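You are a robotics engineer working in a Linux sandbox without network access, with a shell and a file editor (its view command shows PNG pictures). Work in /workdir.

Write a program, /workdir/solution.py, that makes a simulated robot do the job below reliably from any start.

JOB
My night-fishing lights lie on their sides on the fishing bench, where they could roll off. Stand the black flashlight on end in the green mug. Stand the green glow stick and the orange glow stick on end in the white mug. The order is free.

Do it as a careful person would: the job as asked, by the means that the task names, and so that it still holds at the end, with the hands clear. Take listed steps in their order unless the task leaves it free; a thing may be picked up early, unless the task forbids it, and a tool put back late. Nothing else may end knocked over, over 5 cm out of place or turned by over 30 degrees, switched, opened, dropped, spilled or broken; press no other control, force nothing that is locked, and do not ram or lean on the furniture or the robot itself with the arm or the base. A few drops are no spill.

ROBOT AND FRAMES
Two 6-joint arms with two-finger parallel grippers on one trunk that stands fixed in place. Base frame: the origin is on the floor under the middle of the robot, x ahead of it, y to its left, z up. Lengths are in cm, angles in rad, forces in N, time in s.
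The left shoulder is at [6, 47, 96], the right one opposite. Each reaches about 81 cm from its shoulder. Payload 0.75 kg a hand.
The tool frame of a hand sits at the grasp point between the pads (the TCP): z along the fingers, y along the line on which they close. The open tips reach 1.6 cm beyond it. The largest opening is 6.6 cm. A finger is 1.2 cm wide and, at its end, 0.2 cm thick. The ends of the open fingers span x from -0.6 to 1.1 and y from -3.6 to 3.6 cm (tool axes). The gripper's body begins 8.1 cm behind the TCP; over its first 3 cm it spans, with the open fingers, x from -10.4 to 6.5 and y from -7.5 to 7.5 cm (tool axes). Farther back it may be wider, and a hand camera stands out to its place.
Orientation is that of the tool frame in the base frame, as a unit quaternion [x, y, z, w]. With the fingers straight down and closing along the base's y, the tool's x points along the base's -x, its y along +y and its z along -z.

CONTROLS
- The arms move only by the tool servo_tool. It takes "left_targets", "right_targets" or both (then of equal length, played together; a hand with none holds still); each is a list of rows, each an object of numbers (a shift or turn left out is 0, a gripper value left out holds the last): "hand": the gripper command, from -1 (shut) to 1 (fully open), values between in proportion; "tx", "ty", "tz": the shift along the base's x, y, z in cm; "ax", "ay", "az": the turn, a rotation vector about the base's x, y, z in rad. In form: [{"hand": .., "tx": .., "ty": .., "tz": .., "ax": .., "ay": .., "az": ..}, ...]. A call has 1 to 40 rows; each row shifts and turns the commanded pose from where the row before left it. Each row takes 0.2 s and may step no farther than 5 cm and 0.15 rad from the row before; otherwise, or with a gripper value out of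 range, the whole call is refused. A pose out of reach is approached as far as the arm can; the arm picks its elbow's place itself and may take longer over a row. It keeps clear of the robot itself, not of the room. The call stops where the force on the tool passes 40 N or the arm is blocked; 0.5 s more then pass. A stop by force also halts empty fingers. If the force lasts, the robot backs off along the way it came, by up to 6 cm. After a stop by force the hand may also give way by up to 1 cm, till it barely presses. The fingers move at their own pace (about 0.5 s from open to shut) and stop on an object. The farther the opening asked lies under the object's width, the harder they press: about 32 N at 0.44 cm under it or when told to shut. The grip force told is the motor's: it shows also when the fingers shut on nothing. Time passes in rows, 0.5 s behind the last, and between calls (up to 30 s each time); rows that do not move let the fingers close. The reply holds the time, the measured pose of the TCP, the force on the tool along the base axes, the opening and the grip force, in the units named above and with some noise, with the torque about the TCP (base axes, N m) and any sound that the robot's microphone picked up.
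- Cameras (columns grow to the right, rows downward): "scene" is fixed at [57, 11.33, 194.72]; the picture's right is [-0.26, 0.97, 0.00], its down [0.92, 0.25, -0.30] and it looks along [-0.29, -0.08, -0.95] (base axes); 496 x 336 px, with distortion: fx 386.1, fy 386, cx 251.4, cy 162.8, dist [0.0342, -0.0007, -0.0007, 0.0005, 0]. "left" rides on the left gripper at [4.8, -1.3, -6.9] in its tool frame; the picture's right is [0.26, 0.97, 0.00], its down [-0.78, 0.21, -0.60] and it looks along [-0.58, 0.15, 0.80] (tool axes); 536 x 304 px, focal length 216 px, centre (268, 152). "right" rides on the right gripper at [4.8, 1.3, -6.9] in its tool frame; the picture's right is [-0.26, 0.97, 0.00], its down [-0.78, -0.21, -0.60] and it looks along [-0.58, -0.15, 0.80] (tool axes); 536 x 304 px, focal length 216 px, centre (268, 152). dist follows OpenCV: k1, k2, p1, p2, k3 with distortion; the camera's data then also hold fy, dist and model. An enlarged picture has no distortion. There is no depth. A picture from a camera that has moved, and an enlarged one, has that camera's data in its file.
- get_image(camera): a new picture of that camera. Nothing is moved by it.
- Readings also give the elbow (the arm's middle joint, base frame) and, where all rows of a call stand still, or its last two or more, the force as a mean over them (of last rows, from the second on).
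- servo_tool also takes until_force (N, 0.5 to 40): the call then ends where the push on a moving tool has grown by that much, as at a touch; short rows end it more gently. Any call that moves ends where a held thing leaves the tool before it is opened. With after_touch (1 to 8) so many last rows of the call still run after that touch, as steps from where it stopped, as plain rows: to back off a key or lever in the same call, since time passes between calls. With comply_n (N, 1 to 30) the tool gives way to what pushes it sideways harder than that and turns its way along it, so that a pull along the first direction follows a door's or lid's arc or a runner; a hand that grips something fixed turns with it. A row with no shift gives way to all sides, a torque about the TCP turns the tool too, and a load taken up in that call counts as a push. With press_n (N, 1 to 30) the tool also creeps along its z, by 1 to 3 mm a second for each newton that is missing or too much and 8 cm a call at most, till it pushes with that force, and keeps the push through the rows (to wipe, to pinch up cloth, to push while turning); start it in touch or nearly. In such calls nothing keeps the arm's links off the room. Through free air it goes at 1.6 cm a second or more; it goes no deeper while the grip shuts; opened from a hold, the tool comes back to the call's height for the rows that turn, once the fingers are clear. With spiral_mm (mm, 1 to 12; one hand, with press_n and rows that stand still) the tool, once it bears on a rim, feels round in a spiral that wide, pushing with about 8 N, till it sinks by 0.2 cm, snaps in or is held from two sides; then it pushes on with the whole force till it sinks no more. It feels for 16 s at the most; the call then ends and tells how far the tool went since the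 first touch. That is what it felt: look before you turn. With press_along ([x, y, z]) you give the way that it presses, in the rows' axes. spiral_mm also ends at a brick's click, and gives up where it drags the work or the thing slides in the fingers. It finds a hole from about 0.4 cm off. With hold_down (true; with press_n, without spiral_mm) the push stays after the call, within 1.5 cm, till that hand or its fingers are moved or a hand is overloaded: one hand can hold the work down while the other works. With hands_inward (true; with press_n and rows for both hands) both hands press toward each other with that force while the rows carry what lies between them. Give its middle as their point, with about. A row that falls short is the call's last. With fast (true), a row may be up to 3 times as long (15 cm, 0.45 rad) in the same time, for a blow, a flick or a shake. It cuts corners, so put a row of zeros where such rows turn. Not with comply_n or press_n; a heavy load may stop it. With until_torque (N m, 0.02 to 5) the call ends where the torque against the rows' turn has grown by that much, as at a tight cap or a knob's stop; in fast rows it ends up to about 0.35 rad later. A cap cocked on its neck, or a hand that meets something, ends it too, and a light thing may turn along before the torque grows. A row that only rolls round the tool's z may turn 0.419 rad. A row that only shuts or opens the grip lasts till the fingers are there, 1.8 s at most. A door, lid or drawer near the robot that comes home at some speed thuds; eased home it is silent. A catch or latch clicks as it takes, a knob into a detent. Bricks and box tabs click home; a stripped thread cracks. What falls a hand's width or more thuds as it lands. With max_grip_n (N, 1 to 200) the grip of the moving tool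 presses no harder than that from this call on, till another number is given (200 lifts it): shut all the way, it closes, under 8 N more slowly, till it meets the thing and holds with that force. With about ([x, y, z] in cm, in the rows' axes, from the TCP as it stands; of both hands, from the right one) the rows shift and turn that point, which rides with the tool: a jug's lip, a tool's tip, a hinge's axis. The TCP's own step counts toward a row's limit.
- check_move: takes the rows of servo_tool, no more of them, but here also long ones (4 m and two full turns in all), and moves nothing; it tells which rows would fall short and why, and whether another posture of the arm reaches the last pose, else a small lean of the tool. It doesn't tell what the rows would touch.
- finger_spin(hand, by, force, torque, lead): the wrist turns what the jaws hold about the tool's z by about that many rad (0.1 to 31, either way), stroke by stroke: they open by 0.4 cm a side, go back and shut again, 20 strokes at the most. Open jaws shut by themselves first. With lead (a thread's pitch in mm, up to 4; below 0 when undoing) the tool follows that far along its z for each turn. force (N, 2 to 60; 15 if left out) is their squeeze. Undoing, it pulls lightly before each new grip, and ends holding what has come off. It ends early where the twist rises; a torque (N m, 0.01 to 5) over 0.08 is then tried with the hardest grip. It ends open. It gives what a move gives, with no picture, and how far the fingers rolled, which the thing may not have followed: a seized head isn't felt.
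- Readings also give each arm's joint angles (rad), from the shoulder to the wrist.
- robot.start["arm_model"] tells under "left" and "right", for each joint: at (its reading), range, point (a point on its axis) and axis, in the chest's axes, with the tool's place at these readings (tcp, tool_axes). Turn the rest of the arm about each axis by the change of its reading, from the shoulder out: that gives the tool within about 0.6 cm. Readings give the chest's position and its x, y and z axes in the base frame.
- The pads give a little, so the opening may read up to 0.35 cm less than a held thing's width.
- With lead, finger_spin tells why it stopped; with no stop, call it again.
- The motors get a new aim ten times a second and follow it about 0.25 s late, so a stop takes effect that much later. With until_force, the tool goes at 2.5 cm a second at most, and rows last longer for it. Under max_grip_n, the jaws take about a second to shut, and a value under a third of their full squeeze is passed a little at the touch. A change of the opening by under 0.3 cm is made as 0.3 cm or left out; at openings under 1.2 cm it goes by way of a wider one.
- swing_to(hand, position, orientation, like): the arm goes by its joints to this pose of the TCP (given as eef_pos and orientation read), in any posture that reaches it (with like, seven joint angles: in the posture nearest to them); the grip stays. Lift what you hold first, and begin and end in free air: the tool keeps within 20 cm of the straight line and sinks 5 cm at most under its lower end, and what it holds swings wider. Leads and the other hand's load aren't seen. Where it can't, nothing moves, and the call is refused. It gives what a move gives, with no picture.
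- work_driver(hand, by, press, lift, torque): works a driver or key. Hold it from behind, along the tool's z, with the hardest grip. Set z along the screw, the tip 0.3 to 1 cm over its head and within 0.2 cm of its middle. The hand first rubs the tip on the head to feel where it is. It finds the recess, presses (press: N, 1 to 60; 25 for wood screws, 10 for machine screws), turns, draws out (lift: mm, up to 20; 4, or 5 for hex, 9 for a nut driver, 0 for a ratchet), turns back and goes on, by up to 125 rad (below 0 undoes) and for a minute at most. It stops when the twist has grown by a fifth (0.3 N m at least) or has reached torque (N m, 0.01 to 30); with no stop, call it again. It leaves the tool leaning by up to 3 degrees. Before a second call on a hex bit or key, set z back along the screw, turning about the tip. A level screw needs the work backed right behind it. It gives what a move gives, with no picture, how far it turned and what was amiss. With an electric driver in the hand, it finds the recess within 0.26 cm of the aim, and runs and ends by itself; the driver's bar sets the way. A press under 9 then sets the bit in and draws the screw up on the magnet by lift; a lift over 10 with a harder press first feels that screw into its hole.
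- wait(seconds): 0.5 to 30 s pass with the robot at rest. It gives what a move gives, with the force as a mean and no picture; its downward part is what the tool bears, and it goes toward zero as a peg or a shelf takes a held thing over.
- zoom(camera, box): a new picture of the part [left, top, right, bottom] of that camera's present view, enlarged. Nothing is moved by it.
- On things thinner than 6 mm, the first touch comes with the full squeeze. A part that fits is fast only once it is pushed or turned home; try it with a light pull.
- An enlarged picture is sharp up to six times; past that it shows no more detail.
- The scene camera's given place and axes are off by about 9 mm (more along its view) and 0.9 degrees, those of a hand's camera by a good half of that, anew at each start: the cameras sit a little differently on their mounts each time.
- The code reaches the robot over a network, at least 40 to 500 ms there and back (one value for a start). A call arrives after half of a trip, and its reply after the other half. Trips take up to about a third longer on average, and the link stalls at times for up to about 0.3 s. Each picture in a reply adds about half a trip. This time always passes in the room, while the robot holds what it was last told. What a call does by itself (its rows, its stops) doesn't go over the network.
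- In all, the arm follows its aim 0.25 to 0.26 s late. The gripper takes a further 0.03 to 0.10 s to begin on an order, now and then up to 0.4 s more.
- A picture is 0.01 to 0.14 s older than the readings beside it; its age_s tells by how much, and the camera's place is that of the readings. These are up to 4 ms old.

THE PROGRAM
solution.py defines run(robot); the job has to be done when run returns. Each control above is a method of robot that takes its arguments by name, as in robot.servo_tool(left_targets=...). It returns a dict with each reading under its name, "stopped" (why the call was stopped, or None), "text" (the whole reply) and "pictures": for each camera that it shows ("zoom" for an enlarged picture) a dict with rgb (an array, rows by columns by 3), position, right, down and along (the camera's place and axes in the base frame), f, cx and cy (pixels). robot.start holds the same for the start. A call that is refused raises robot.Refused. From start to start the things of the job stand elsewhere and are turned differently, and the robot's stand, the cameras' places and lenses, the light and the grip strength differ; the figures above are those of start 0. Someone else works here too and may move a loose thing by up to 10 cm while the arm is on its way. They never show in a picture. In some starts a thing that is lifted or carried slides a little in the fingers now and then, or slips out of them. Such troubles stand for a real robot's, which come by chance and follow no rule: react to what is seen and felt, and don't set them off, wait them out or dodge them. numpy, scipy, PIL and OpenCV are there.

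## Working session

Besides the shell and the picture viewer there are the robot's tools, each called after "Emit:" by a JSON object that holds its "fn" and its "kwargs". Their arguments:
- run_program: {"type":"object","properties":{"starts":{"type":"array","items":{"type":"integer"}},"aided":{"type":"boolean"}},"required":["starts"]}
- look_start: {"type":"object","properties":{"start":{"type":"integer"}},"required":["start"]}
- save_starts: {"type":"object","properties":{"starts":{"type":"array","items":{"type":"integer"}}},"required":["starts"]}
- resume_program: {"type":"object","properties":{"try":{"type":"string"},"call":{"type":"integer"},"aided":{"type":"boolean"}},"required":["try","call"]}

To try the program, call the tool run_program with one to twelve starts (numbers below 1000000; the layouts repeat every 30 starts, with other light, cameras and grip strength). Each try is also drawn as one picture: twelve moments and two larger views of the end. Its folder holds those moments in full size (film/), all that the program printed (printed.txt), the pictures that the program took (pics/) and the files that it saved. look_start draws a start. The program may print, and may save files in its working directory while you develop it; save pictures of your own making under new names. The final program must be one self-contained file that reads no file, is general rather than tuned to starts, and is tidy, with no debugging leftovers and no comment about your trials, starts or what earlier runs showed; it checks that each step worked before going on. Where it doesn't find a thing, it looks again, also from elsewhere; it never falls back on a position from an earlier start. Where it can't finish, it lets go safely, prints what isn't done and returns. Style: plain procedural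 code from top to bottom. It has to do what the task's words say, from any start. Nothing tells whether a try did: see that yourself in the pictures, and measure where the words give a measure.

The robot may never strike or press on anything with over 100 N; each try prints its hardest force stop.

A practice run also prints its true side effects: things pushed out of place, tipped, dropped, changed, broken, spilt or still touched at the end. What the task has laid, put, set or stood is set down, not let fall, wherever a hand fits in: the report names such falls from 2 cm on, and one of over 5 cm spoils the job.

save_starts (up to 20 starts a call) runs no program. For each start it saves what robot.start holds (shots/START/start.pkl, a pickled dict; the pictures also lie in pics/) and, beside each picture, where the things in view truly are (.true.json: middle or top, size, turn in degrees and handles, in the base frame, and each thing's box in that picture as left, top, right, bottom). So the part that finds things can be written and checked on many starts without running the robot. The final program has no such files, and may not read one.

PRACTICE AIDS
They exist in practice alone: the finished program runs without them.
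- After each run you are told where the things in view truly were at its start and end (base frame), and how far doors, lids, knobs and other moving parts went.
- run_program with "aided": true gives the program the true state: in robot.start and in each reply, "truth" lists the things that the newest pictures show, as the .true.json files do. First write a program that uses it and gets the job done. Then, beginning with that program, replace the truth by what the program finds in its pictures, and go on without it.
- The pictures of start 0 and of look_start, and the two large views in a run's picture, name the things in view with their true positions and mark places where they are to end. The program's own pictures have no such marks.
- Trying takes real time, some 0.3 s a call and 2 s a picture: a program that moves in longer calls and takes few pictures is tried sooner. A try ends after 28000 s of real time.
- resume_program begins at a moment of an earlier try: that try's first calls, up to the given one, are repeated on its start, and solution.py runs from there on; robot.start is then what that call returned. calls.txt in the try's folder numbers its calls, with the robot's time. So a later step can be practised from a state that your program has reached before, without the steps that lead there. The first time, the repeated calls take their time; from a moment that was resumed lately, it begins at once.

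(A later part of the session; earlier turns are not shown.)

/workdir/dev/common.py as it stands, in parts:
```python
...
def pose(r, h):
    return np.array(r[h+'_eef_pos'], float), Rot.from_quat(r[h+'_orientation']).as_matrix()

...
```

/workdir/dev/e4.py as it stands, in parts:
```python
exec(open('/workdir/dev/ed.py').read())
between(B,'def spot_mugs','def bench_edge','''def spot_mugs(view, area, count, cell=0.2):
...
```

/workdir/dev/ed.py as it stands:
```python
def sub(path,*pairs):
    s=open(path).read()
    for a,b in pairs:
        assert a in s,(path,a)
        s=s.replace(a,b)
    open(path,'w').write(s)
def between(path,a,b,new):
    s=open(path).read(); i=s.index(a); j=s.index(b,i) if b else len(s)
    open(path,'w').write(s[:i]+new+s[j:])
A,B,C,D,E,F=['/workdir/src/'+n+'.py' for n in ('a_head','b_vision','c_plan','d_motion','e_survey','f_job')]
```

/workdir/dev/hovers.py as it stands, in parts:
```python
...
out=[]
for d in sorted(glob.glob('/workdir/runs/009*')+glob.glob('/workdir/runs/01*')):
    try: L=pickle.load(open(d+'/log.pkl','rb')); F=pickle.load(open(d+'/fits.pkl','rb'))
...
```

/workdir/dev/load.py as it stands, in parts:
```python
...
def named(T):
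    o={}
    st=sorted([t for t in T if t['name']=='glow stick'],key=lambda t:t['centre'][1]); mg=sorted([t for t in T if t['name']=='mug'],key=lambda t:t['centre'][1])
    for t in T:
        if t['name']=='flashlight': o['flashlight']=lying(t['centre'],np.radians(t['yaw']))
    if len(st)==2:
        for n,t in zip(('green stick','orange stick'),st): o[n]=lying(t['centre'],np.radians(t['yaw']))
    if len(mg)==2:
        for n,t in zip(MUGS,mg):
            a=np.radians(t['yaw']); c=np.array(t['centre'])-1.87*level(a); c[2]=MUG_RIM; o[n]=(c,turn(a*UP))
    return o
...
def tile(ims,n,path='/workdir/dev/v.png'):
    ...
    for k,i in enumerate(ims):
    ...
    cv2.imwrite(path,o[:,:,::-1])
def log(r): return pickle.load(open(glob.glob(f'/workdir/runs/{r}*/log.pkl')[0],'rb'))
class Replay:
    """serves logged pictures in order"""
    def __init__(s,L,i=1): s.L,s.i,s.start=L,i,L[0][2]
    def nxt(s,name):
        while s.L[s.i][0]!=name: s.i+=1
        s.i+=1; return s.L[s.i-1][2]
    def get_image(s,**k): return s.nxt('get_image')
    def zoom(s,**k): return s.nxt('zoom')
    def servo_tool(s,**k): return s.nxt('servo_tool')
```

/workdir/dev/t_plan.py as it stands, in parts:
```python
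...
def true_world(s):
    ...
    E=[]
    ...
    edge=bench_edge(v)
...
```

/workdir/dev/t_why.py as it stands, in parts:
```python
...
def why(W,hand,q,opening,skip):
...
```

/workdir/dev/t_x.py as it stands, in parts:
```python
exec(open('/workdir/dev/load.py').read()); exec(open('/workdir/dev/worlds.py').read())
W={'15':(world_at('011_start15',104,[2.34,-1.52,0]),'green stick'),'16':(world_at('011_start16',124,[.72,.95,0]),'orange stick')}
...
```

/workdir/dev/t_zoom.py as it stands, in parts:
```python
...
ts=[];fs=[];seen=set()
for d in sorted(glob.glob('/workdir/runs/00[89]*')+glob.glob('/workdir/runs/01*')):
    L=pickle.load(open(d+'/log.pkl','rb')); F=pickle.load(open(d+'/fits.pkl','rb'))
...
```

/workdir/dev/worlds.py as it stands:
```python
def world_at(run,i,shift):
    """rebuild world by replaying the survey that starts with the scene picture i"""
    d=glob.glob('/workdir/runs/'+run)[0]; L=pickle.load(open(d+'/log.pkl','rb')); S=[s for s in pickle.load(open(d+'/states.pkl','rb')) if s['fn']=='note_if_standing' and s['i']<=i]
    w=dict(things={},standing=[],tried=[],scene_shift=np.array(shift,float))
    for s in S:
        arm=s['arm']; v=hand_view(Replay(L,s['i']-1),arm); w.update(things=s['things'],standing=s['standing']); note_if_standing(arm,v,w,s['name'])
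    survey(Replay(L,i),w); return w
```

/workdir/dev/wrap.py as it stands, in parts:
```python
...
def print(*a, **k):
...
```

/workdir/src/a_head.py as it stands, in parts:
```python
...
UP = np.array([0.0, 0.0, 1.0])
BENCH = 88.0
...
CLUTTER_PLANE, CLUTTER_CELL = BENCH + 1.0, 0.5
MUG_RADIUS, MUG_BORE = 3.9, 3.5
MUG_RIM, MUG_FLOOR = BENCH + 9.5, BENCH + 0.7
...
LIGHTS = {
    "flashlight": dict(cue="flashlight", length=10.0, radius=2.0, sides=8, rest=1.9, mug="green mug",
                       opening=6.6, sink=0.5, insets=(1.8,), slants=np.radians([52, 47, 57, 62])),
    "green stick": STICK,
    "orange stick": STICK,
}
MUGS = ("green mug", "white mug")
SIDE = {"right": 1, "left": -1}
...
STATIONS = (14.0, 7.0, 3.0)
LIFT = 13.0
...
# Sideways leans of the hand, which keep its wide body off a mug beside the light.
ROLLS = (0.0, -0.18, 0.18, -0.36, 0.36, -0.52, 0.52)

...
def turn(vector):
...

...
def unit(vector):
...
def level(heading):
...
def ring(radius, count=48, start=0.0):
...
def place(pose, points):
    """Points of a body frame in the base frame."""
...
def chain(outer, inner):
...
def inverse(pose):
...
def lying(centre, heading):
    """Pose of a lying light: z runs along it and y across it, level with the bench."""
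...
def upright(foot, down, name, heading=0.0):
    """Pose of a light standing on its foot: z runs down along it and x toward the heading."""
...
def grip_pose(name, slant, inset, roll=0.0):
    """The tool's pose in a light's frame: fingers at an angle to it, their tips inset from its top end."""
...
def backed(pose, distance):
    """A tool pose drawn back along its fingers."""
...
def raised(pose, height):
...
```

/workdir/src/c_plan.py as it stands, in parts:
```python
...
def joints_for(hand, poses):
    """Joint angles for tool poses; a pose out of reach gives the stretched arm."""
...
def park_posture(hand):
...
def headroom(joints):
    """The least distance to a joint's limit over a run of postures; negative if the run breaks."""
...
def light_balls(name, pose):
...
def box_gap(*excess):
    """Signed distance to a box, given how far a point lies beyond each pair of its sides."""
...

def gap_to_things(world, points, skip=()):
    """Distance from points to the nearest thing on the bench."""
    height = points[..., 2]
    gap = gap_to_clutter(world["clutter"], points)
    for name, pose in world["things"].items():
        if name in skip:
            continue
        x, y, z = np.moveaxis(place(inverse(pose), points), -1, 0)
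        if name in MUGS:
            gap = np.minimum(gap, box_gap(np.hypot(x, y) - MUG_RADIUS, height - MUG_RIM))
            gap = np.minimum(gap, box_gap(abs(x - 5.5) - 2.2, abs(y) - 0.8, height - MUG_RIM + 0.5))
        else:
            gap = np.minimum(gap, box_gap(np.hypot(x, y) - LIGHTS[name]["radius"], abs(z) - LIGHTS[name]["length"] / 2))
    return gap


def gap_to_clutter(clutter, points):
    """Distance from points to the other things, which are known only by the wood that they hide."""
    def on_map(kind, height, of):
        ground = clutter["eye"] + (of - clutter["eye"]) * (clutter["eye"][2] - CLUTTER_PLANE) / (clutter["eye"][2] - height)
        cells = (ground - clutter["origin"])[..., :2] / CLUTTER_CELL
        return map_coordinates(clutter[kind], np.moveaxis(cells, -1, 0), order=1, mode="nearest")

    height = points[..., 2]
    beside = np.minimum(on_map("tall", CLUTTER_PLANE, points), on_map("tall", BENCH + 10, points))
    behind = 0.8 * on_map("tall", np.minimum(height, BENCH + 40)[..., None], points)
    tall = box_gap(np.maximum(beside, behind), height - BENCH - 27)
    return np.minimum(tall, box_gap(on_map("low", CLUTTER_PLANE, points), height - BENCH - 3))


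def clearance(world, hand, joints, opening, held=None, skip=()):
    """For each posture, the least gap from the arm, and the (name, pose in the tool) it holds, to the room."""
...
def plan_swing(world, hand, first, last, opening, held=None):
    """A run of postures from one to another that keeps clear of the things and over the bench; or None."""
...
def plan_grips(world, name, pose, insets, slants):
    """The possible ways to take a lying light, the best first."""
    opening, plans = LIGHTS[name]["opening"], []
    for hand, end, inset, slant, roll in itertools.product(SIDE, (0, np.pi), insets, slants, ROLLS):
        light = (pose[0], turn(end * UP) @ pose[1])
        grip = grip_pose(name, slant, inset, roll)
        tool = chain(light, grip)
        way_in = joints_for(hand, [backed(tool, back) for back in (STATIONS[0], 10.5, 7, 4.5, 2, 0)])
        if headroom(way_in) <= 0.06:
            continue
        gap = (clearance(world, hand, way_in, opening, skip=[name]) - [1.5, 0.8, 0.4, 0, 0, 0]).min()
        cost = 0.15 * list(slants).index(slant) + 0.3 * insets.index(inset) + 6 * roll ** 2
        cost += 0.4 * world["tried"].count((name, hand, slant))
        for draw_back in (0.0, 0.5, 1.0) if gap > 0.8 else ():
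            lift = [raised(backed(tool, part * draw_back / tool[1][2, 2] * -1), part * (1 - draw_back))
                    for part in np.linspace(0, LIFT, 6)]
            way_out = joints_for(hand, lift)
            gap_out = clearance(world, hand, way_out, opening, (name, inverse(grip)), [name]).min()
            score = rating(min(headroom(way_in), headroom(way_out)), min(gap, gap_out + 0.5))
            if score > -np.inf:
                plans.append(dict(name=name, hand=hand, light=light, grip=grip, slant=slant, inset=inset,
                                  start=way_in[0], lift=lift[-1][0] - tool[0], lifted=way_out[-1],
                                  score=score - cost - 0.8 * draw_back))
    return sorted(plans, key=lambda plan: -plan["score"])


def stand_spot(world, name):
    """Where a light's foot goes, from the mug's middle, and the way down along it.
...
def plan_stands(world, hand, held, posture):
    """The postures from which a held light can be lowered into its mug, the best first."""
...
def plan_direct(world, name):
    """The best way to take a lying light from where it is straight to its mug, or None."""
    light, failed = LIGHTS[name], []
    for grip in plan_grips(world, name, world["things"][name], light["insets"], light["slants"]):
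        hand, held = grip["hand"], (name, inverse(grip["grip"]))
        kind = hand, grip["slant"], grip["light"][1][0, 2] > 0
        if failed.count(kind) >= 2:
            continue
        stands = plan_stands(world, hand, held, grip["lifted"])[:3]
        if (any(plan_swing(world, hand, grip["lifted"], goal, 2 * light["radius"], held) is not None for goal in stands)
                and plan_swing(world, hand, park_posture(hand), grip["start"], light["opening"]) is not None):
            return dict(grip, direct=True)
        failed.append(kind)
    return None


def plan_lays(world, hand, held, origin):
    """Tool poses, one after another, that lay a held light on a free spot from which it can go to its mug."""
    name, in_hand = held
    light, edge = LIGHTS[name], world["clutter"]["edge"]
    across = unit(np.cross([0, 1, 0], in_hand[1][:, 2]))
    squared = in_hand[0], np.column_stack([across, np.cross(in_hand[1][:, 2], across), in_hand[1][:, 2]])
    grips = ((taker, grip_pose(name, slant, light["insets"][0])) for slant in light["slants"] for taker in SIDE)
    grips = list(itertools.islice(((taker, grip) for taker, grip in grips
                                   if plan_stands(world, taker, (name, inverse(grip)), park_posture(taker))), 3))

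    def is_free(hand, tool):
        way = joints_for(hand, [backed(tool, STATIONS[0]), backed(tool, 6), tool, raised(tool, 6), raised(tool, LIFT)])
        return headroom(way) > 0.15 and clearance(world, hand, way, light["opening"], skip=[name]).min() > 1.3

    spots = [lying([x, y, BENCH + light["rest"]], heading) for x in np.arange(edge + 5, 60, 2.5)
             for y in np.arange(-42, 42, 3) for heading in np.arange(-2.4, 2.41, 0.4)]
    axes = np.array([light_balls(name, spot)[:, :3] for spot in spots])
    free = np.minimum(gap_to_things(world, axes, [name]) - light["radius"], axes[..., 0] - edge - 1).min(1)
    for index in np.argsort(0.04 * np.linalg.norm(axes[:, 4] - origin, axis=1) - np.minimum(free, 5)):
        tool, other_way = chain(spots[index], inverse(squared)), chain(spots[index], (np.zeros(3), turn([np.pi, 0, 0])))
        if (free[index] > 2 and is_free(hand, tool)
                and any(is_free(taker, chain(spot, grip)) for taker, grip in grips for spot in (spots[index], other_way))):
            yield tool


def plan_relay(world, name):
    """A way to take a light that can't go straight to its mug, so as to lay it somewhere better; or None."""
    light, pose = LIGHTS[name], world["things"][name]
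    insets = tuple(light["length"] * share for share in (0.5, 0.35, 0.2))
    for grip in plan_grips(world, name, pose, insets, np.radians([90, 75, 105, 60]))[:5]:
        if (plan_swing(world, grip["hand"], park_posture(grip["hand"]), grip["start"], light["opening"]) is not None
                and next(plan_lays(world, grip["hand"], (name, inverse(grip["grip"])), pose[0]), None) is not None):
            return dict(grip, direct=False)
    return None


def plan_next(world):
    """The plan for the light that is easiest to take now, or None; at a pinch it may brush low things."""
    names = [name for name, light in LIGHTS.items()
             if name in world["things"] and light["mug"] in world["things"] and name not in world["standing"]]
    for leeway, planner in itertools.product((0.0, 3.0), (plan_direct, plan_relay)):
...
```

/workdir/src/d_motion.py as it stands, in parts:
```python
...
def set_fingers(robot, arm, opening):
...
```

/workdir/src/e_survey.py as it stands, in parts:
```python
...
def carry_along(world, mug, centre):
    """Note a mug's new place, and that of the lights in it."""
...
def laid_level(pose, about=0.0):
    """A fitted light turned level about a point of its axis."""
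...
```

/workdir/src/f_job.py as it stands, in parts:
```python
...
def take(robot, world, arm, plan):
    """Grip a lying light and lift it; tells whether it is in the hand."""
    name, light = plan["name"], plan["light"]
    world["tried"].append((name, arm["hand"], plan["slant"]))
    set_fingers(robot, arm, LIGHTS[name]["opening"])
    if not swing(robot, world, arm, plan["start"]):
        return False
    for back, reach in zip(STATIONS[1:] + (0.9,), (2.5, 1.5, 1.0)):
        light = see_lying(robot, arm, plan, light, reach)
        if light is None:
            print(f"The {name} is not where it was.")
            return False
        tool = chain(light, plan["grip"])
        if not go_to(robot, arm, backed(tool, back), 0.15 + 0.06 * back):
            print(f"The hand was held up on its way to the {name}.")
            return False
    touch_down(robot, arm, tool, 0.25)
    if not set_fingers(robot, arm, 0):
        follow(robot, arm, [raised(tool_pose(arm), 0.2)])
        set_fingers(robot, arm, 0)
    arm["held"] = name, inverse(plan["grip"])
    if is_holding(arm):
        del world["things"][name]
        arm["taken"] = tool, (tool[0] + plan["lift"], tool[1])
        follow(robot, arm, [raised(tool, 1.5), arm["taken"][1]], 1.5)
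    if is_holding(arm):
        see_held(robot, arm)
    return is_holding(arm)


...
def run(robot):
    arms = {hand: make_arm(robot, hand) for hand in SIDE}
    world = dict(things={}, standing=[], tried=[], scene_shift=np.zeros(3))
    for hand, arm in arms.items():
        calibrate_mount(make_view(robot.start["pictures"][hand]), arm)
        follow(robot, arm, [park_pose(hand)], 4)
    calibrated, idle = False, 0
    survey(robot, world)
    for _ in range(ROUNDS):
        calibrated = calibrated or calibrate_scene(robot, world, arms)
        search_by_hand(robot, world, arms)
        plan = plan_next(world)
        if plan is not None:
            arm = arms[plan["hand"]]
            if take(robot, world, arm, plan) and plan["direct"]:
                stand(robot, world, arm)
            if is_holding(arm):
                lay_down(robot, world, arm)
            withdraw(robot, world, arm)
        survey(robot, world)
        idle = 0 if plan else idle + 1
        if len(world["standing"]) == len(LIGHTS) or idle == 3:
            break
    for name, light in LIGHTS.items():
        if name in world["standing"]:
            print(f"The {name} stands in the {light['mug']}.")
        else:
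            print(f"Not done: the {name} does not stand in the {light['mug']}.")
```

View /workdir/dev/v.png

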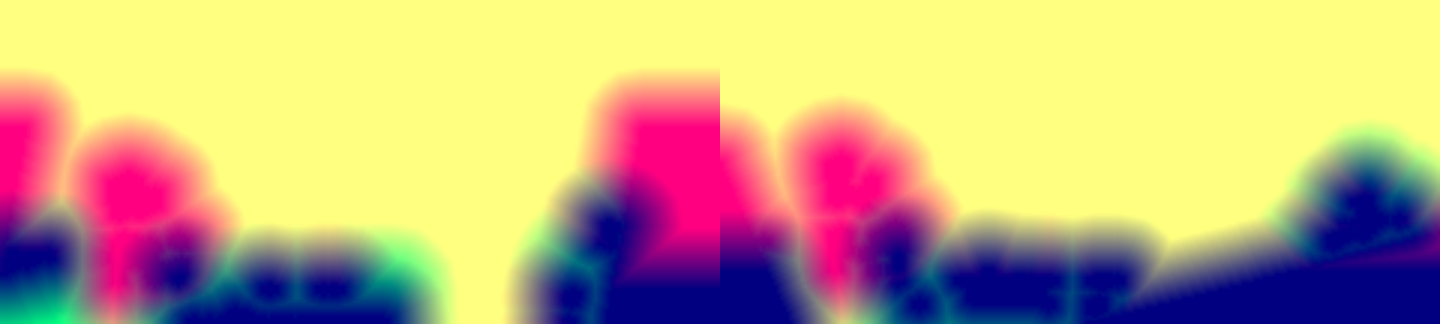

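```bash
cd /workdir && cat dev/t_plan2.py; cat dev/t_why.py; grep -h -E "truly, at the" runs/01*/printed.txt 2>/dev/null | head -2 | cut -c1-100; python - <<'EOF'
exec(open('/workdir/dev/load.py').read())
# displacements by the co-worker, from the logged truth
for d in sorted(glob.glob('/workdir/runs/00[89]*')+glob.glob('/workdir/runs/01*')):
    L=pickle.load(open(d+'/log.pkl','rb')); T0=L[0][2].get('truth')
    if T0 is None: continue
    T0=T0['things'] if isinstance(T0,dict) else T0; seen=set(); gripped=False
    for i,l in enumerate(L):
        T=l[2].get('truth')
        if T is None or 'scene' not in l[2].get('pictures',{}): continue
        T=T['things'] if isinstance(T,dict) else T
        for t in T:
            if t['name'] in('flashlight','glow stick','mug') and t['centre'][2]<(93 if t['name']=='mug' else 91):
                o=min((u for u in T0 if u['name']==t['name']),key=lambda u:np.linalg.norm(np.subtract(u['centre'],t['centre'])),default=None)
                if o and np.linalg.norm(np.subtract(o['centre'],t['centre']))>2.5 and tuple(o['centre']) not in seen:
                    seen.add(tuple(o['centre'])); print(d[14:],i,t['name'],np.subtract(t['centre'],o['centre'])[:2],t['yaw']-o['yaw'])
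EOF
```

```text
exec(open('/workdir/dev/t_plan.py').read().split("HOME=")[0])
ims=[]
for s in (map(int,sys.argv[1:]) if len(sys.argv)>1 else range(30)):
    W,v=true_world(s); W['tried']=[]; t=time.time(); o=[]
    c=W['clutter']; ims.append(cv2.resize(np.dstack([c['tall']==0,c['low']==0,gap_to_things(W,overhead(v,'wood',88.7,BENCH_AREA,.5)[2])<0]).astype(np.uint8)*255,None,fx=1.2,fy=1.2))
    while True:
        p=plan_next(W)
        if p is None: break
        n=p['name']; o.append(f"{n[:3]} {p['hand'][0]} {np.degrees(p['slant']):.0f} i{p['inset']} {p['score']:.1f}"+('' if p['direct'] else ' RELAY'))
        if p['direct']:
            off,down=stand_spot(W,n); W['things'][n]=upright(W['things'][LIGHTS[n]['mug']][0]+off-8.8*UP,down,n); W['standing'].append(n)
        else:
            held=(n,inverse(p['grip'])); tool=next(plan_lays(W,p['hand'],held,W['things'][n][0])); W['things'][n]=laid_level(chain(tool,held[1])); o.append(str(W['things'][n][0][:2]))
        if len(o)>10: break
    print(s,c['edge'],' | '.join(o),'' if len(W['standing'])==3 else 'FAIL',round(time.time()-t,1),flush=True)
tile(ims,5)
exec(open('/workdir/dev/t_plan.py').read().split("if __name__")[0])
def why(W,hand,q,opening,skip):
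    p,R,fa=arm_pose(hand,q); B=hand_balls(hand,opening); C=p[:,None]+B[:,:3]@R.transpose(0,2,1)
    r={}
    r['clut']=gap_to_clutter(W['clutter'],C)-B[:,3]
    free=dict(W['clutter'],tall=W['clutter']['tall']*0+99,low=W['clutter']['low']*0+99)
    for n in W['things']:
        if n not in skip: r[n]=gap_to_things(dict(things={n:W['things'][n]},clutter=free),C)-B[:,3]
    r['bench']=np.where(np.arange(len(B))<4,9,C[...,2]-88-B[:,3])
    n=min(r,key=lambda n:r[n].min()); k=np.unravel_index(r[n].argmin(),r[n].shape)
    return f"{r[n].min():4.1f} {n[:7]:7} st{k[0]} ball{B[k[1]][:3]}"
if __name__=='__main__':
 for s,n in [(0,'green stick'),(1,'green stick'),(8,'green stick'),(12,'green stick'),(13,'green stick'),(25,'green stick'),(6,'orange stick'),(11,'orange stick'),(16,'orange stick'),(22,'orange stick'),(26,'orange stick')]:
    W,v=true_world(s); pose=W['things'][n]; L=LIGHTS[n]
    print(s,n,pose[0],np.degrees(np.arctan2(pose[1][1,2],pose[1][0,2])).round(), {m:(W['things'][m][0][:2],np.degrees(turn_vector(W['things'][m][1])[2]).round()) for m in MUGS})
    for hand in SIDE:
        for end in (0,np.pi):
            o=[]
            for slant in np.radians([60,80]):
                light=(pose[0],turn(end*UP)@pose[1]); tool=chain(light,grip_pose(n,slant,3.0))
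                q=joints_for(hand,[backed(tool,b) for b in (14,10.5,7,4.5,2,0)])
                if headroom(q)>0.06: o.append(f"{np.degrees(slant):.0f}: "+why(W,hand,q,4.6,[n]))
            if o: print('   ',hand[0],int(end>0),' | '.join(o))
008_start12 117 glow stick [15.5 -0.7] 82.0
008_start2 22 glow stick [ 7.2 -1.9] 0.0
008_start8 23 glow stick [-2.6 -5.6] -1.0
008_start8 107 flashlight [-2.6 -1.5] 5.0
008_start8 224 glow stick [ -4.9 -28.5] 4.0
009_start12 65 glow stick [6.3 0.1] 1.0
009_start27 67 flashlight [1.7 6.7] 184.0
009_start27 155 glow stick [-1.3  2.6] 62.0
009_start8 160 glow stick [-8.3  2.1] 28.0
010_start11 70 glow stick [3.3 6.5] 2.0
010_start4 20 flashlight [ 4.8 -3.6] 8.0
010_start4 129 glow stick [-21.6  13.6] 77.0
010_start6 22 glow stick [4.7 4.9] -1.0
010_start6 124 glow stick [-2.1  1.7] -173.0
011_start15 47 mug [6.8 2.1] 21.0
011_start16 106 glow stick [-2.4 -6.8] -1.0
011_start4 113 glow stick [-2.2  4.8] 8.0
```

```bash
cd /workdir && sed -n 1,25p dev/t_plan.py; cat > dev/t_x.py <<'EOF'
exec(open('/workdir/dev/t_why.py').read().split("if __name__")[0].split('\n',1)[1].join(["exec(open('/workdir/dev/load.py').read())\n",""]))
w,n=pickle.load(open('/workdir/dev/w_1516.pkl','rb'))['16']; pose=w['things'][n]
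for end in (0,np.pi):
  for slant in (50,60,75,90,105,120):
    o=[]
    for roll in (-.8,-.52,0,.52,.8):
        light=(pose[0],turn(end*UP)@pose[1]); tool=chain(light,grip_pose(n,np.radians(slant),1.8,roll))
        q=joints_for('left',[backed(tool,b) for b in (14,10.5,7,4.5,2,0)])
        o.append((why(w,'left',q,3.0,[n]) if headroom(q)>.06 else f'room {headroom(q):.2f} {headroom(q[2:]):.2f}').ljust(42)[:42])
    print(int(end>0),slant,'|'.join(o))
EOF
python dev/t_x.py
```

```text
import sys; exec(open('/workdir/dev/load.py').read())
def true_world(s):
    v=make_view(shot(s)['pictures']['scene']); T=truth(s); d=shot(s)
    E=[]
    for p,_ in spot_mugs(v,BENCH_AREA,4):
        f=fit_mug(v,p,[1,1,.03],.01,3); E.append((f[2],min([T[n][0]-f[0][0] for n in MUGS],key=np.linalg.norm)))
    E.sort(key=lambda e:-e[0]); v['pose']=(v['pose'][0]+(E[0][1]+E[1][1])/2*[1,1,0],v['pose'][1])
    edge=bench_edge(v)
    for h in SIDE:
        q=np.delete(d[h+'_joint angles'],2); p,R,fa=arm_pose(h,q)
        for b in np.vstack([hand_balls(h,6.6)]): hide(v,place((p,R),b[:3])+ring(b[3]+3.5,10))
    P=overhead(v,'wood',89,BENCH_AREA,.1)[2]; px=project(v,P[P[...,0]>edge]).round().astype(int); M=np.zeros(v['hidden'].shape,bool); px=px[(px>=0).all(1)&(px[:,0]<M.shape[1])&(px[:,1]<M.shape[0])]; M[px[:,1],px[:,0]]=1
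    v['cues']['wood'][(v['hidden']>0)&M]=1; v['cues']['rough'][(v['hidden']>0)]=0; v['hidden'][:]=0
    return dict(things=T,clutter=map_clutter(v,T),standing=[]),vTraceback (most recent call last):
  File "/workdir/dev/t_x.py", line 1, in <module>
    exec(open('/workdir/dev/t_why.py').read().split("if __name__")[0].split('\n',1)[1].join(["exec(open('/workdir/dev/load.py').read())\n",""]))
         ~~~~~~~~~~~~~~~~~~~~~~~~~~~~~~~~~~~~~~~~~~~~~~~~~~~~~~~~~~~~~~~~~~~~~~~~~~^^^
IndexError: list index out of range
```

```bash
cd /workdir && sed -i '1s/.*/exec(open("\/workdir\/dev\/t_why.py").read().split("if __name__==")[0])/' dev/t_x.py && python dev/t_x.py
```

```text
0 50 room -0.53 -0.49                          |room -0.41 -0.36                          |room -0.20 -0.15                          |room -0.15 -0.15                          |room -0.15 -0.15                          
0 60 room -0.47 -0.43                          |room -0.34 -0.29                          |room -0.15 -0.15                          |room -0.15 -0.15                          |room -0.15 0.03                           
0 75 room -0.35 -0.30                          |room -0.23 -0.16                          |room -0.15 -0.15                          |-1.5 clut    st0 ball[ 1.5 -6.1 -9.5]     |room -0.09 -0.09                          
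0 90 room -0.22 -0.16                          |room -0.15 -0.15                          |room -0.15 0.28                           | 1.2 bench   st5 ball[-0.6 -2.5 -1.9]     |room -0.04 -0.02                          
0 105 room -0.15 -0.15                          |room -0.15 -0.15                          |-1.2 green s st4 ball[-1.9  6.1 -9.5]     | 1.0 bench   st5 ball[-0.6 -2.5 -1.9]     |room 0.02 0.09                            
0 120 room -0.15 -0.15                          |room -0.15 0.38                           |-2.5 white m st5 ball[-1.9  6.1 -9.5]     |room 0.00 0.00                            |room -0.06 -0.06                          
1 50 room -1.00 0.11                           |-0.4 white m st5 ball[ 0.25 -1.8   1.1 ]  |-0.2 white m st5 ball[ 0.25 -1.8   1.1 ]  |-0.2 white m st5 ball[ 0.25 -1.8   1.1 ]  |-0.3 white m st5 ball[ 0.25 -1.8   1.1 ]  
1 60 room -1.00 -0.16                          |room -0.02 -0.02                          |-0.3 white m st5 ball[ 0.25 -1.8   1.1 ]  |-0.6 green s st5 ball[ -9.    0.6 -12. ]  |room -0.15 0.20                           
1 75 -0.8 white m st5 ball[ 0.25 -1.8   1.1 ]  |-1.2 white m st5 ball[-0.6 -2.5 -1.9]     |-0.9 white m st5 ball[-1.1 -2.9 -4.2]     |room -0.15 0.25                           |room -0.18 -0.15                          
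1 90 -0.9 white m st5 ball[ 0.25 -1.8   1.1 ]  |-1.4 white m st5 ball[-0.6 -2.5 -1.9]     |-2.3 white m st4 ball[-1.1 -2.9 -4.2]     |room -0.17 -0.15                          |room -0.30 -0.23                          
1 105 -2.4 clut    st0 ball[ -9.    0.6 -12. ]  |-1.6 white m st5 ball[ 0.15 -2.1  -0.2 ]  |room -0.15 0.42                           |room -0.27 -0.20                          |room -0.40 -0.35                          
1 120 -3.1 clut    st0 ball[  0.   0. -20.]     |-1.3 white m st5 ball[ 0.15 -2.1  -0.2 ]  |room -0.15 -0.15                          |room -0.36 -0.30                          |room -0.49 -0.44                          
```

```bash
cd /workdir && cat > dev/mc.py <<'EOF'
"""mc.py N: planner coverage after random displacements; failures -> dev/mc_fail.pkl"""
import os; os.environ['OMP_NUM_THREADS']=os.environ['OPENBLAS_NUM_THREADS']='1'
exec(open('/workdir/dev/t_plan.py').read().split("HOME=")[0]); import copy, multiprocessing as mp
cv2.setNumThreads(1)
if not os.path.exists('/workdir/dev/mc_worlds.pkl'): pickle.dump([dict(true_world(s)[0],tried=[]) for s in range(30)],open('/workdir/dev/mc_worlds.pkl','wb'))
WORLDS=pickle.load(open('/workdir/dev/mc_worlds.pkl','rb'))
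def put(W,n):
    off,down=stand_spot(W,n); W['things'][n]=upright(W['things'][LIGHTS[n]['mug']][0]+off-8.8*UP,down,n); W['standing'].append(n)
def make(k):
    rng=np.random.default_rng(k); W=copy.deepcopy(WORLDS[k%30]); n=list(LIGHTS)[k//30%3]; what=LIGHTS[n]['mug'] if rng.random()<.3 else n
    for o in LIGHTS:
        if o!=n and rng.random()<.5: put(W,o)
    p,R=W['things'][what]
    for _ in range(200):
        q=(p+level(rng.uniform(0,6.283))*rng.uniform(5.5,8.5),turn(UP*rng.uniform(-.35,.35))@R)
        if what==n: pts=light_balls(n,q)[:,:3]; r=LIGHTS[n]['radius']
        else: pts=place(q,np.vstack([ring(3.9,16)-8.5*UP,[[7.6,0,-5]]])); r=0
        if gap_to_things(W,pts,[what]+W['standing']).min()>r+.2 and pts[:,0].min()>W['clutter']['edge']+1: break
    if what==n: W['things'][n]=q
    else: carry_along(W,what,q[0]); W['things'][what]=q
    return W,n,what
def solve(W,n):
    o=[]
    for _ in range(4):
        p=plan_next(dict(W,standing=W['standing'],things=W['things'])) if 0 else None
        keep=dict(LIGHTS)
        p=only(W,n)
        if p is None:
            rest=[m for m in LIGHTS if m!=n and m not in W['standing']]
            if not rest: return False,o
            for m in rest: put(W,m)
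            o.append('later'); continue
        o.append(f"{'D' if p['direct'] else 'R'}{p['hand'][0]}{np.degrees(p['slant']):.0f}/{p.get('opening',0)}/{p.get('leeway',0)}")
        if p['direct']: return True,o
        held=(n,inverse(p['grip'])); tool=next(plan_lays(W,p['hand'],held,W['things'][n][0]),None)
        if tool is None: return False,o+['nolay']
        W['things'][n]=laid_level(chain(tool,held[1]))
    return False,o
def only(W,n):
    global plan_direct,plan_relay
    a,b=plan_direct,plan_relay
    plan_direct=lambda w,m,*x: a(w,m,*x) if m==n else None; plan_relay=lambda w,m,*x: b(w,m,*x) if m==n else None
    try: return plan_next(W)
    finally: plan_direct,plan_relay=a,b
def job(k):
    W,n,what=make(k); t=time.time(); ok,o=solve(W,n); return k,ok,n,what,o,round(time.time()-t,1)
if __name__=='__main__':
    ks=range(int(sys.argv[1])) if ',' not in sys.argv[1] else [int(x) for x in sys.argv[1].split(',') if x]
    with mp.Pool(2) as P: R=P.map(job,ks,1)
    print('ok',sum(r[1] for r in R),'of',len(R),'direct at once',sum(r[1] and len(r[4])==1 for r in R),'max time',max(r[5] for r in R))
    for r in R:
        if not r[1] or len(sys.argv)>2: print(r)
    print(','.join(str(r[0]) for r in R if not r[1])); print('indirect',','.join(str(r[0]) for r in R if r[1] and len(r[4])>1))
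EOF
time python dev/mc.py 270
```

```text
ok 265 of 270 direct at once 252 max time 5.3
(84, False, 'orange stick', 'orange stick', ['later'], 0.9)
(85, False, 'orange stick', 'white mug', [], 0.6)
(96, False, 'flashlight', 'flashlight', ['later'], 0.7)
(139, False, 'green stick', 'green stick', ['later'], 0.8)
(219, False, 'green stick', 'green stick', ['later'], 0.7)
84,85,96,139,219
indirect 27,38,45,70,76,103,119,135,147,149,194,218,257
real	0m50.352s
user	1m28.282s
sys	0m0.710s
```

```bash
cd /workdir && python - <<'EOF'
exec(open('dev/ed.py').read())
sub('dev/mc.py',("    p,R=W['things'][what]\n","    sh=rng.normal(0,1.3,3)*[1,1,0]+[.7,0,0]; W['things']={t:(p[0]+sh,p[1]) for t,p in W['things'].items()}; c=W['clutter']; c.update(eye=c['eye']+sh,origin=c['origin']+sh,edge=c['edge']+sh[0])\n    p,R=W['things'][what]\n"))
EOF
time python dev/mc.py 1080
```

```text
ok 1036 of 1080 direct at once 1002 max time 17.9
(85, False, 'orange stick', 'white mug', [], 0.6)
(88, False, 'orange stick', 'white mug', ['later'], 1.0)
(96, False, 'flashlight', 'flashlight', ['later'], 0.7)
(130, False, 'green stick', 'green stick', [], 0.3)
(135, False, 'green stick', 'green stick', ['later'], 10.6)
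(185, False, 'flashlight', 'green mug', ['later'], 17.9)
(209, False, 'flashlight', 'green mug', ['later'], 1.1)
(219, False, 'green stick', 'green stick', ['later'], 0.6)
(288, False, 'flashlight', 'flashlight', ['later'], 0.8)
(315, False, 'green stick', 'green stick', ['later'], 8.6)
(346, False, 'orange stick', 'white mug', ['later'], 0.7)
(448, False, 'orange stick', 'white mug', [], 0.5)
(461, False, 'flashlight', 'flashlight', [], 0.2)
(476, False, 'flashlight', 'green mug', ['later'], 0.9)
(488, False, 'green stick', 'white mug', ['later'], 7.1)
(499, False, 'green stick', 'green stick', [], 0.9)
(536, False, 'orange stick', 'white mug', [], 0.7)
(540, False, 'flashlight', 'green mug', [], 0.4)
(541, False, 'flashlight', 'flashlight', [], 0.2)
(552, False, 'flashlight', 'green mug', ['later'], 0.8)
(565, False, 'flashlight', 'flashlight', ['later'], 0.4)
(571, False, 'green stick', 'green stick', ['later'], 0.7)
(605, False, 'orange stick', 'white mug', ['later'], 1.2)
(631, False, 'flashlight', 'flashlight', [], 0.2)
(641, False, 'flashlight', 'green mug', ['later'], 0.9)
(655, False, 'flashlight', 'flashlight', [], 0.2)
(758, False, 'green stick', 'green stick', ['later'], 6.4)
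(765, False, 'green stick', 'green stick', ['later'], 11.1)
(790, False, 'orange stick', 'orange stick', ['later'], 1.1)
(818, False, 'flashlight', 'green mug', [], 0.4)
(836, False, 'flashlight', 'green mug', ['later'], 12.4)
(860, False, 'green stick', 'green stick', ['later'], 1.1)
(864, False, 'green stick', 'white mug', [], 0.5)
(872, False, 'orange stick', 'orange stick', ['later'], 0.6)
(881, False, 'orange stick', 'white mug', ['later'], 0.6)
(882, False, 'orange stick', 'orange stick', ['later'], 1.1)
(913, False, 'flashlight', 'green mug', [], 0.3)
(939, False, 'green stick', 'green stick', ['later'], 0.7)
(986, False, 'orange stick', 'white mug', ['later'], 1.4)
(998, False, 'flashlight', 'flashlight', ['later'], 0.3)
(1015, False, 'flashlight', 'flashlight', ['later'], 0.3)
(1016, False, 'flashlight', 'green mug', [], 0.5)
(1049, False, 'green stick', 'white mug', ['later'], 0.5)
(1068, False, 'orange stick', 'orange stick', ['later'], 0.7)
85,88,96,130,135,185,209,219,288,315,346,448,461,476,488,499,536,540,541,552,565,571,605,631,641,655,758,765,790,818,836,860,864,872,881,882,913,939,986,998,1015,1016,1049,1068
indirect 15,27,45,83,84,119,147,161,194,218,225,292,302,422,436,477,495,527,554,597,644,660,668,728,734,745,821,847,938,940,979,1012,1028,1035
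real	3m4.530s
user	6m5.848s
sys	0m0.430s
```

```bash
cd /workdir && cat > dev/mc_why.py <<'EOF'
exec(open('/workdir/dev/mc.py').read().split("if __name__=='__main__':\n    ks")[0])
ims=[]
for k in [int(x) for x in sys.argv[1].split(',') if x]:
    W,n,what=make(k); L=LIGHTS[n]
    for m in LIGHTS:
        if m!=n and m not in W['standing']: put(W,m)
    st={h:sum(len(plan_stands(W,h,(n,inverse(grip_pose(n,s,L['insets'][0]))),park_posture(h)))>0 for s in L['slants']) for h in SIDE}
    g=plan_grips(W,n,W['things'][n],L['insets'],L['slants']); r=plan_grips(W,n,W['things'][n],tuple(L['length']*s for s in (.5,.35,.2)),np.radians([90,75,105,60]))
    txt=f"{k} st{st['right']}/{st['left']} g{len(g)} r{len(r)}"
    c=W['clutter']; P=c['origin']+np.dstack([*np.mgrid[:c['low'].shape[0],:c['low'].shape[1]]*.5,np.zeros(c['low'].shape)]); im=np.full(c['low'].shape+(3,),200,np.uint8)
    im[P[...,0]<c['edge']]=90; im[c['low']==0]=(150,100,50); im[c['tall']==0]=(60,60,120); free=dict(c,tall=c['tall']*0+99,low=c['low']*0+99)
    for t,p in W['things'].items():
        if t not in W['standing']: im[gap_to_things(dict(things={t:p},clutter=free),P*[1,1,0]+[0,0,89])<.1]={'flashlight':(0,0,0),'green mug':(0,130,0),'white mug':(255,255,255),'green stick':(120,255,0),'orange stick':(255,120,0)}[t]
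    im=np.ascontiguousarray(im[8:,10:-10]); cv2.putText(im,txt,(3,10),0,.38,(255,255,0),1); ims.append(im)
tile(ims,7)
EOF
python dev/mc_why.py 85,88,96,130,135,185,209,219,288,315,346,448,461,476,488,499,536,540,541,552,565,571,605,631,641,655,758,765,790,818,836,860,864,872,881,882,913,939,986,998,1015,1016,1049,1068
```

```text
(no output)
```

View /workdir/dev/v.png

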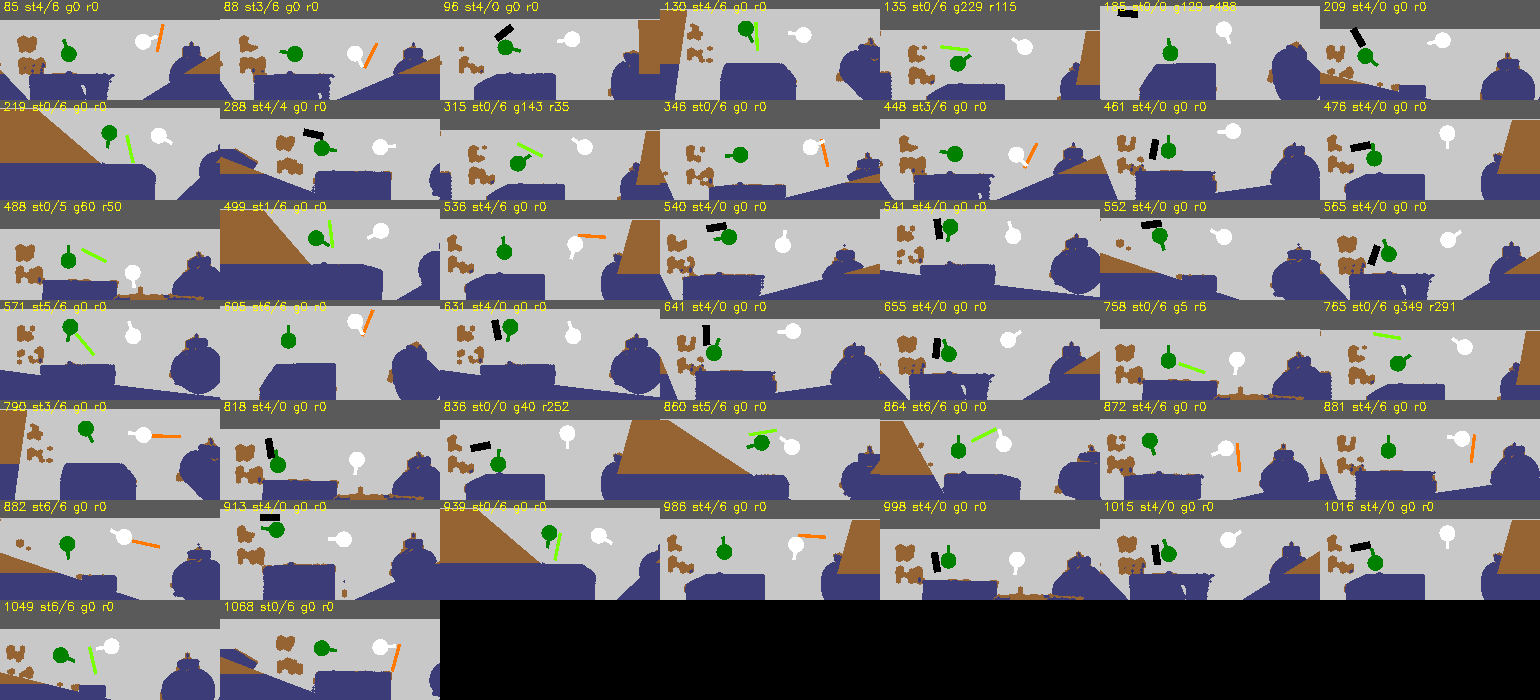

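```bash
cd /workdir && python - <<'EOF'
exec(open('dev/ed.py').read())
between(C,'def gap_to_things(','def gap_to_clutter(','''def gap_to_things(world, points, skip=()):
    """Distance from points to the nearest thing on the bench; the world's slack is added for loose things."""
    height, gap = points[..., 2], np.inf
    for name, pose in world["things"].items():
        if name in skip:
            continue
        x, y, z = np.moveaxis(place(inverse(pose), points), -1, 0)
        if name in MUGS:
            gap = np.minimum(gap, box_gap(np.hypot(x, y) - MUG_RADIUS, height - MUG_RIM))
            gap = np.minimum(gap, box_gap(abs(x - 5.5) - 2.2, abs(y) - 0.8, height - MUG_RIM + 0.5))
        else:
            light = LIGHTS[name]
            gap = np.minimum(gap, box_gap(np.hypot(x, y) - light["radius"], abs(z) - light["length"] / 2))
    return np.minimum(gap + world["slack"], gap_to_clutter(world["clutter"], points, 2 * world["slack"]))


''')
sub(C,('def gap_to_clutter(clutter, points):','def gap_to_clutter(clutter, points, slack):'),
('''box_gap(on_map("low", CLUTTER_PLANE, points), height - BENCH - 3))''','''box_gap(on_map("low", CLUTTER_PLANE, points) + slack, height - BENCH - 3))'''),
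('''        ground = clutter["eye"] + (of - clutter["eye"]) * (clutter["eye"][2] - CLUTTER_PLANE) / (clutter["eye"][2] - height)
''','''        eye = clutter["eye"]
        ground = eye + (of - eye) * (eye[2] - CLUTTER_PLANE) / (eye[2] - height)
'''),
('''opening, plans = LIGHTS[name]["opening"], []''','''opening, plans = LIGHTS[name]["opening"] - world["slack"], []'''),
('''                                  start=way_in[0], lift=lift[-1][0] - tool[0], lifted=way_out[-1],
''','''                                  opening=opening, start=way_in[0], lift=lift[-1][0] - tool[0], lifted=way_out[-1],
'''),
('''grip["start"], light["opening"]) is not None):''','''grip["start"], grip["opening"]) is not None):'''))
between(C,'def plan_lays(',None,'''def plan_lays(world, hand, held, origin):
    """Tool poses, one after another, that lay a held light on a free spot from which it can go to its mug."""
    name, (position, rotation) = held
    light, edge = LIGHTS[name], world["clutter"]["edge"]
    across = unit(np.cross([0, 1, 0], rotation[:, 2]))
    squared = np.column_stack([across, np.cross(rotation[:, 2], across), rotation[:, 2]])
    grips = ((taker, grip_pose(name, slant, light["insets"][0])) for slant in light["slants"] for taker in SIDE)
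    grips = list(itertools.islice(((taker, grip) for taker, grip in grips
                                   if plan_stands(world, taker, (name, inverse(grip)), park_posture(taker))), 3))

    def is_free(hand, tool):
        way = [backed(tool, STATIONS[0]), backed(tool, 6), tool, raised(tool, 6), raised(tool, LIFT)]
        way = joints_for(hand, way)
        return headroom(way) > 0.15 and clearance(world, hand, way, light["opening"], skip=[name]).min() > 1.3

    spots = [lying([x, y, BENCH + light["rest"]], heading) for x in np.arange(edge + 4, 60, 2.5)
             for y in np.arange(-42, 42, 3) for heading in np.arange(-2.4, 2.41, 0.4)]
    axes = np.array([light_balls(name, spot)[:, :3] for spot in spots])
    free = np.minimum(gap_to_things(world, axes, [name]) - light["radius"], axes[..., 0] - edge).min(1)
    order = np.argsort(0.04 * np.linalg.norm(axes[:, 4] - origin, axis=1) - np.minimum(free, 5))
    for roll, index in itertools.product((0.0, -0.35, 0.35), order[free[order] > 2] if grips else ()):
        tool = chain(spots[index], inverse((position, squared @ turn(roll * UP))))
        ends = spots[index], (spots[index][0], turn(np.pi * UP) @ spots[index][1])
        if is_free(hand, tool) and any(is_free(taker, chain(end, grip)) for taker, grip in grips for end in ends):
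            yield tool


def plan_relay(world, name):
    """A way to take a light that can't go straight to its mug, so as to lay it somewhere better; or None."""
    pose, failed = world["things"][name], []
    insets = tuple(LIGHTS[name]["length"] * share for share in (0.5, 0.35, 0.2, 0.11))
    for grip in plan_grips(world, name, pose, insets, np.radians([90, 75, 105, 60, 120, 48])):
        hand, held = grip["hand"], (name, inverse(grip["grip"]))
        if (hand, grip["slant"]) in failed:
            continue
        if (plan_swing(world, hand, park_posture(hand), grip["start"], grip["opening"]) is not None
                and next(plan_lays(dict(world, slack=0.0), hand, held, pose[0]), None) is not None):
            return dict(grip, direct=False)
        failed.append((hand, grip["slant"]))
    return None


def plan_next(world):
    """The plan for the light that is easiest to take now, or None; at a pinch it may brush loose things."""
    names = [name for name, light in LIGHTS.items()
             if name in world["things"] and light["mug"] in world["things"] and name not in world["standing"]]
    for slack, planner in itertools.product((0.0, 0.7, 1.4), (plan_direct, plan_relay)):
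        plans = [plan for plan in (planner(dict(world, slack=slack), name) for name in names) if plan]
        if plans:
            return max(plans, key=lambda plan: plan["score"])
    return None

''')
sub(A,('ROLLS = (0.0, -0.18, 0.18, -0.36, 0.36, -0.52, 0.52)','ROLLS = (0.0, -0.18, 0.18, -0.36, 0.36, -0.52, 0.52, -0.66, 0.66)'))
sub(F,('set_fingers(robot, arm, LIGHTS[name]["opening"])','set_fingers(robot, arm, plan["opening"])'),('tried=[], scene_shift','tried=[], slack=0.0, scene_shift'))
sub('dev/mc.py',("W=copy.deepcopy(WORLDS[k%30]);","W=copy.deepcopy(WORLDS[k%30]); W['slack']=0.;"))
sub('dev/mc_why.py',("dict(things={t:p},clutter=free)","dict(things={t:p},clutter=free,slack=0)"))
sub('dev/t_why.py',("clutter=free)","clutter=free,slack=0)"),("gap_to_clutter(W['clutter'],C)","gap_to_clutter(W['clutter'],C,0)"))
sub('dev/worlds.py',("tried=[],","tried=[],slack=0.,"))
EOF
time python dev/mc.py 85,88,96,130,135,185,209,219,288,315,346,448,461,476,488,499,536,540,541,552,565,571,605,631,641,655,758,765,790,818,836,860,864,872,881,882,913,939,986,998,1015,1016,1049,1068 v | cut -c1-110
```

```text
ok 40 of 44 direct at once 24 max time 20.0
(85, True, 'orange stick', 'white mug', ['Dl60/3.3/0'], 0.9)
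(88, True, 'orange stick', 'white mug', ['Dl60/3.3/0'], 0.7)
(96, True, 'flashlight', 'flashlight', ['Dr52/5.8999999999999995/0'], 0.5)
(130, True, 'green stick', 'green stick', ['Rl75/3.3/0', 'Dl60/4.0/0'], 1.6)
(135, True, 'green stick', 'green stick', ['Rr90/4.0/0', 'Dl60/4.0/0'], 2.9)
(185, False, 'flashlight', 'green mug', ['later'], 20.0)
(209, True, 'flashlight', 'green mug', ['Dr52/5.8999999999999995/0'], 0.6)
(219, False, 'green stick', 'green stick', ['later'], 2.1)
(288, True, 'flashlight', 'flashlight', ['Dr52/5.8999999999999995/0'], 0.5)
(315, True, 'green stick', 'green stick', ['Rr75/4.0/0', 'Dl60/4.0/0'], 1.6)
(346, True, 'orange stick', 'white mug', ['Rl90/2.6/0', 'Dl60/4.0/0'], 2.1)
(448, False, 'orange stick', 'white mug', [], 1.3)
(461, True, 'flashlight', 'flashlight', ['Rr75/6.6/0', 'Dr52/6.6/0'], 0.9)
(476, True, 'flashlight', 'green mug', ['Dr52/5.199999999999999/0'], 1.0)
(488, True, 'green stick', 'white mug', ['later', 'Rr75/4.0/0', 'Dl60/4.0/0'], 10.3)
(499, True, 'green stick', 'green stick', ['Dl53/3.3/0'], 1.2)
(536, True, 'orange stick', 'white mug', ['Dl60/3.3/0'], 0.8)
(540, True, 'flashlight', 'green mug', ['Dr52/5.8999999999999995/0'], 0.5)
(541, True, 'flashlight', 'flashlight', ['Dr62/5.8999999999999995/0'], 0.3)
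(552, True, 'flashlight', 'green mug', ['Dr52/5.8999999999999995/0'], 0.6)
(565, True, 'flashlight', 'flashlight', ['Rr75/5.8999999999999995/0', 'Dr52/6.6/0'], 1.1)
(571, True, 'green stick', 'green stick', ['Dr80/3.3/0'], 0.5)
(605, True, 'orange stick', 'white mug', ['Dl60/2.6/0'], 1.5)
(631, True, 'flashlight', 'flashlight', ['Rr75/6.6/0', 'Dr52/6.6/0'], 1.1)
(641, True, 'flashlight', 'green mug', ['Dr52/5.8999999999999995/0'], 0.5)
(655, True, 'flashlight', 'flashlight', ['Rr75/5.8999999999999995/0', 'Dr52/6.6/0'], 1.0)
(758, True, 'green stick', 'green stick', ['Rr75/4.0/0', 'Dl60/4.0/0'], 1.1)
(765, True, 'green stick', 'green stick', ['later', 'Dr80/3.3/0'], 15.5)
(790, True, 'orange stick', 'orange stick', ['Dl80/3.3/0'], 0.7)
(818, True, 'flashlight', 'green mug', ['Dr62/5.8999999999999995/0'], 0.5)
(836, False, 'flashlight', 'green mug', ['later'], 15.6)
(860, True, 'green stick', 'green stick', ['Dr60/3.3/0'], 0.8)
(864, True, 'green stick', 'white mug', ['Dr80/3.3/0'], 0.7)
(872, True, 'orange stick', 'orange stick', ['Rl105/4.0/0', 'Dl74/4.0/0'], 1.1)
(881, True, 'orange stick', 'white mug', ['Dl67/3.3/0'], 0.4)
(882, True, 'orange stick', 'orange stick', ['Dl80/3.3/0'], 0.7)
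(913, True, 'flashlight', 'green mug', ['Dr52/5.8999999999999995/0'], 0.4)
(939, True, 'green stick', 'green stick', ['Rl105/3.3/0', 'Dl60/4.0/0'], 1.8)
(986, True, 'orange stick', 'white mug', ['Dl60/3.3/0'], 0.8)
(998, True, 'flashlight', 'flashlight', ['Rr60/6.6/0', 'Dr52/6.6/0'], 0.8)
(1015, True, 'flashlight', 'flashlight', ['Rr75/6.6/0', 'Dr52/6.6/0'], 0.8)
(1016, True, 'flashlight', 'green mug', ['Dr52/5.8999999999999995/0'], 0.5)
(1049, True, 'green stick', 'white mug', ['Dr60/3.3/0'], 0.4)
(1068, True, 'orange stick', 'orange stick', ['Rl75/3.3/0', 'Dl60/4.0/0'], 1.4)
185,219,448,836
indirect 130,135,315,346,461,488,565,631,655,758,765,872,939,998,1015,1068
real	0m50.897s
user	1m39.445s
sys	0m0.207s
```

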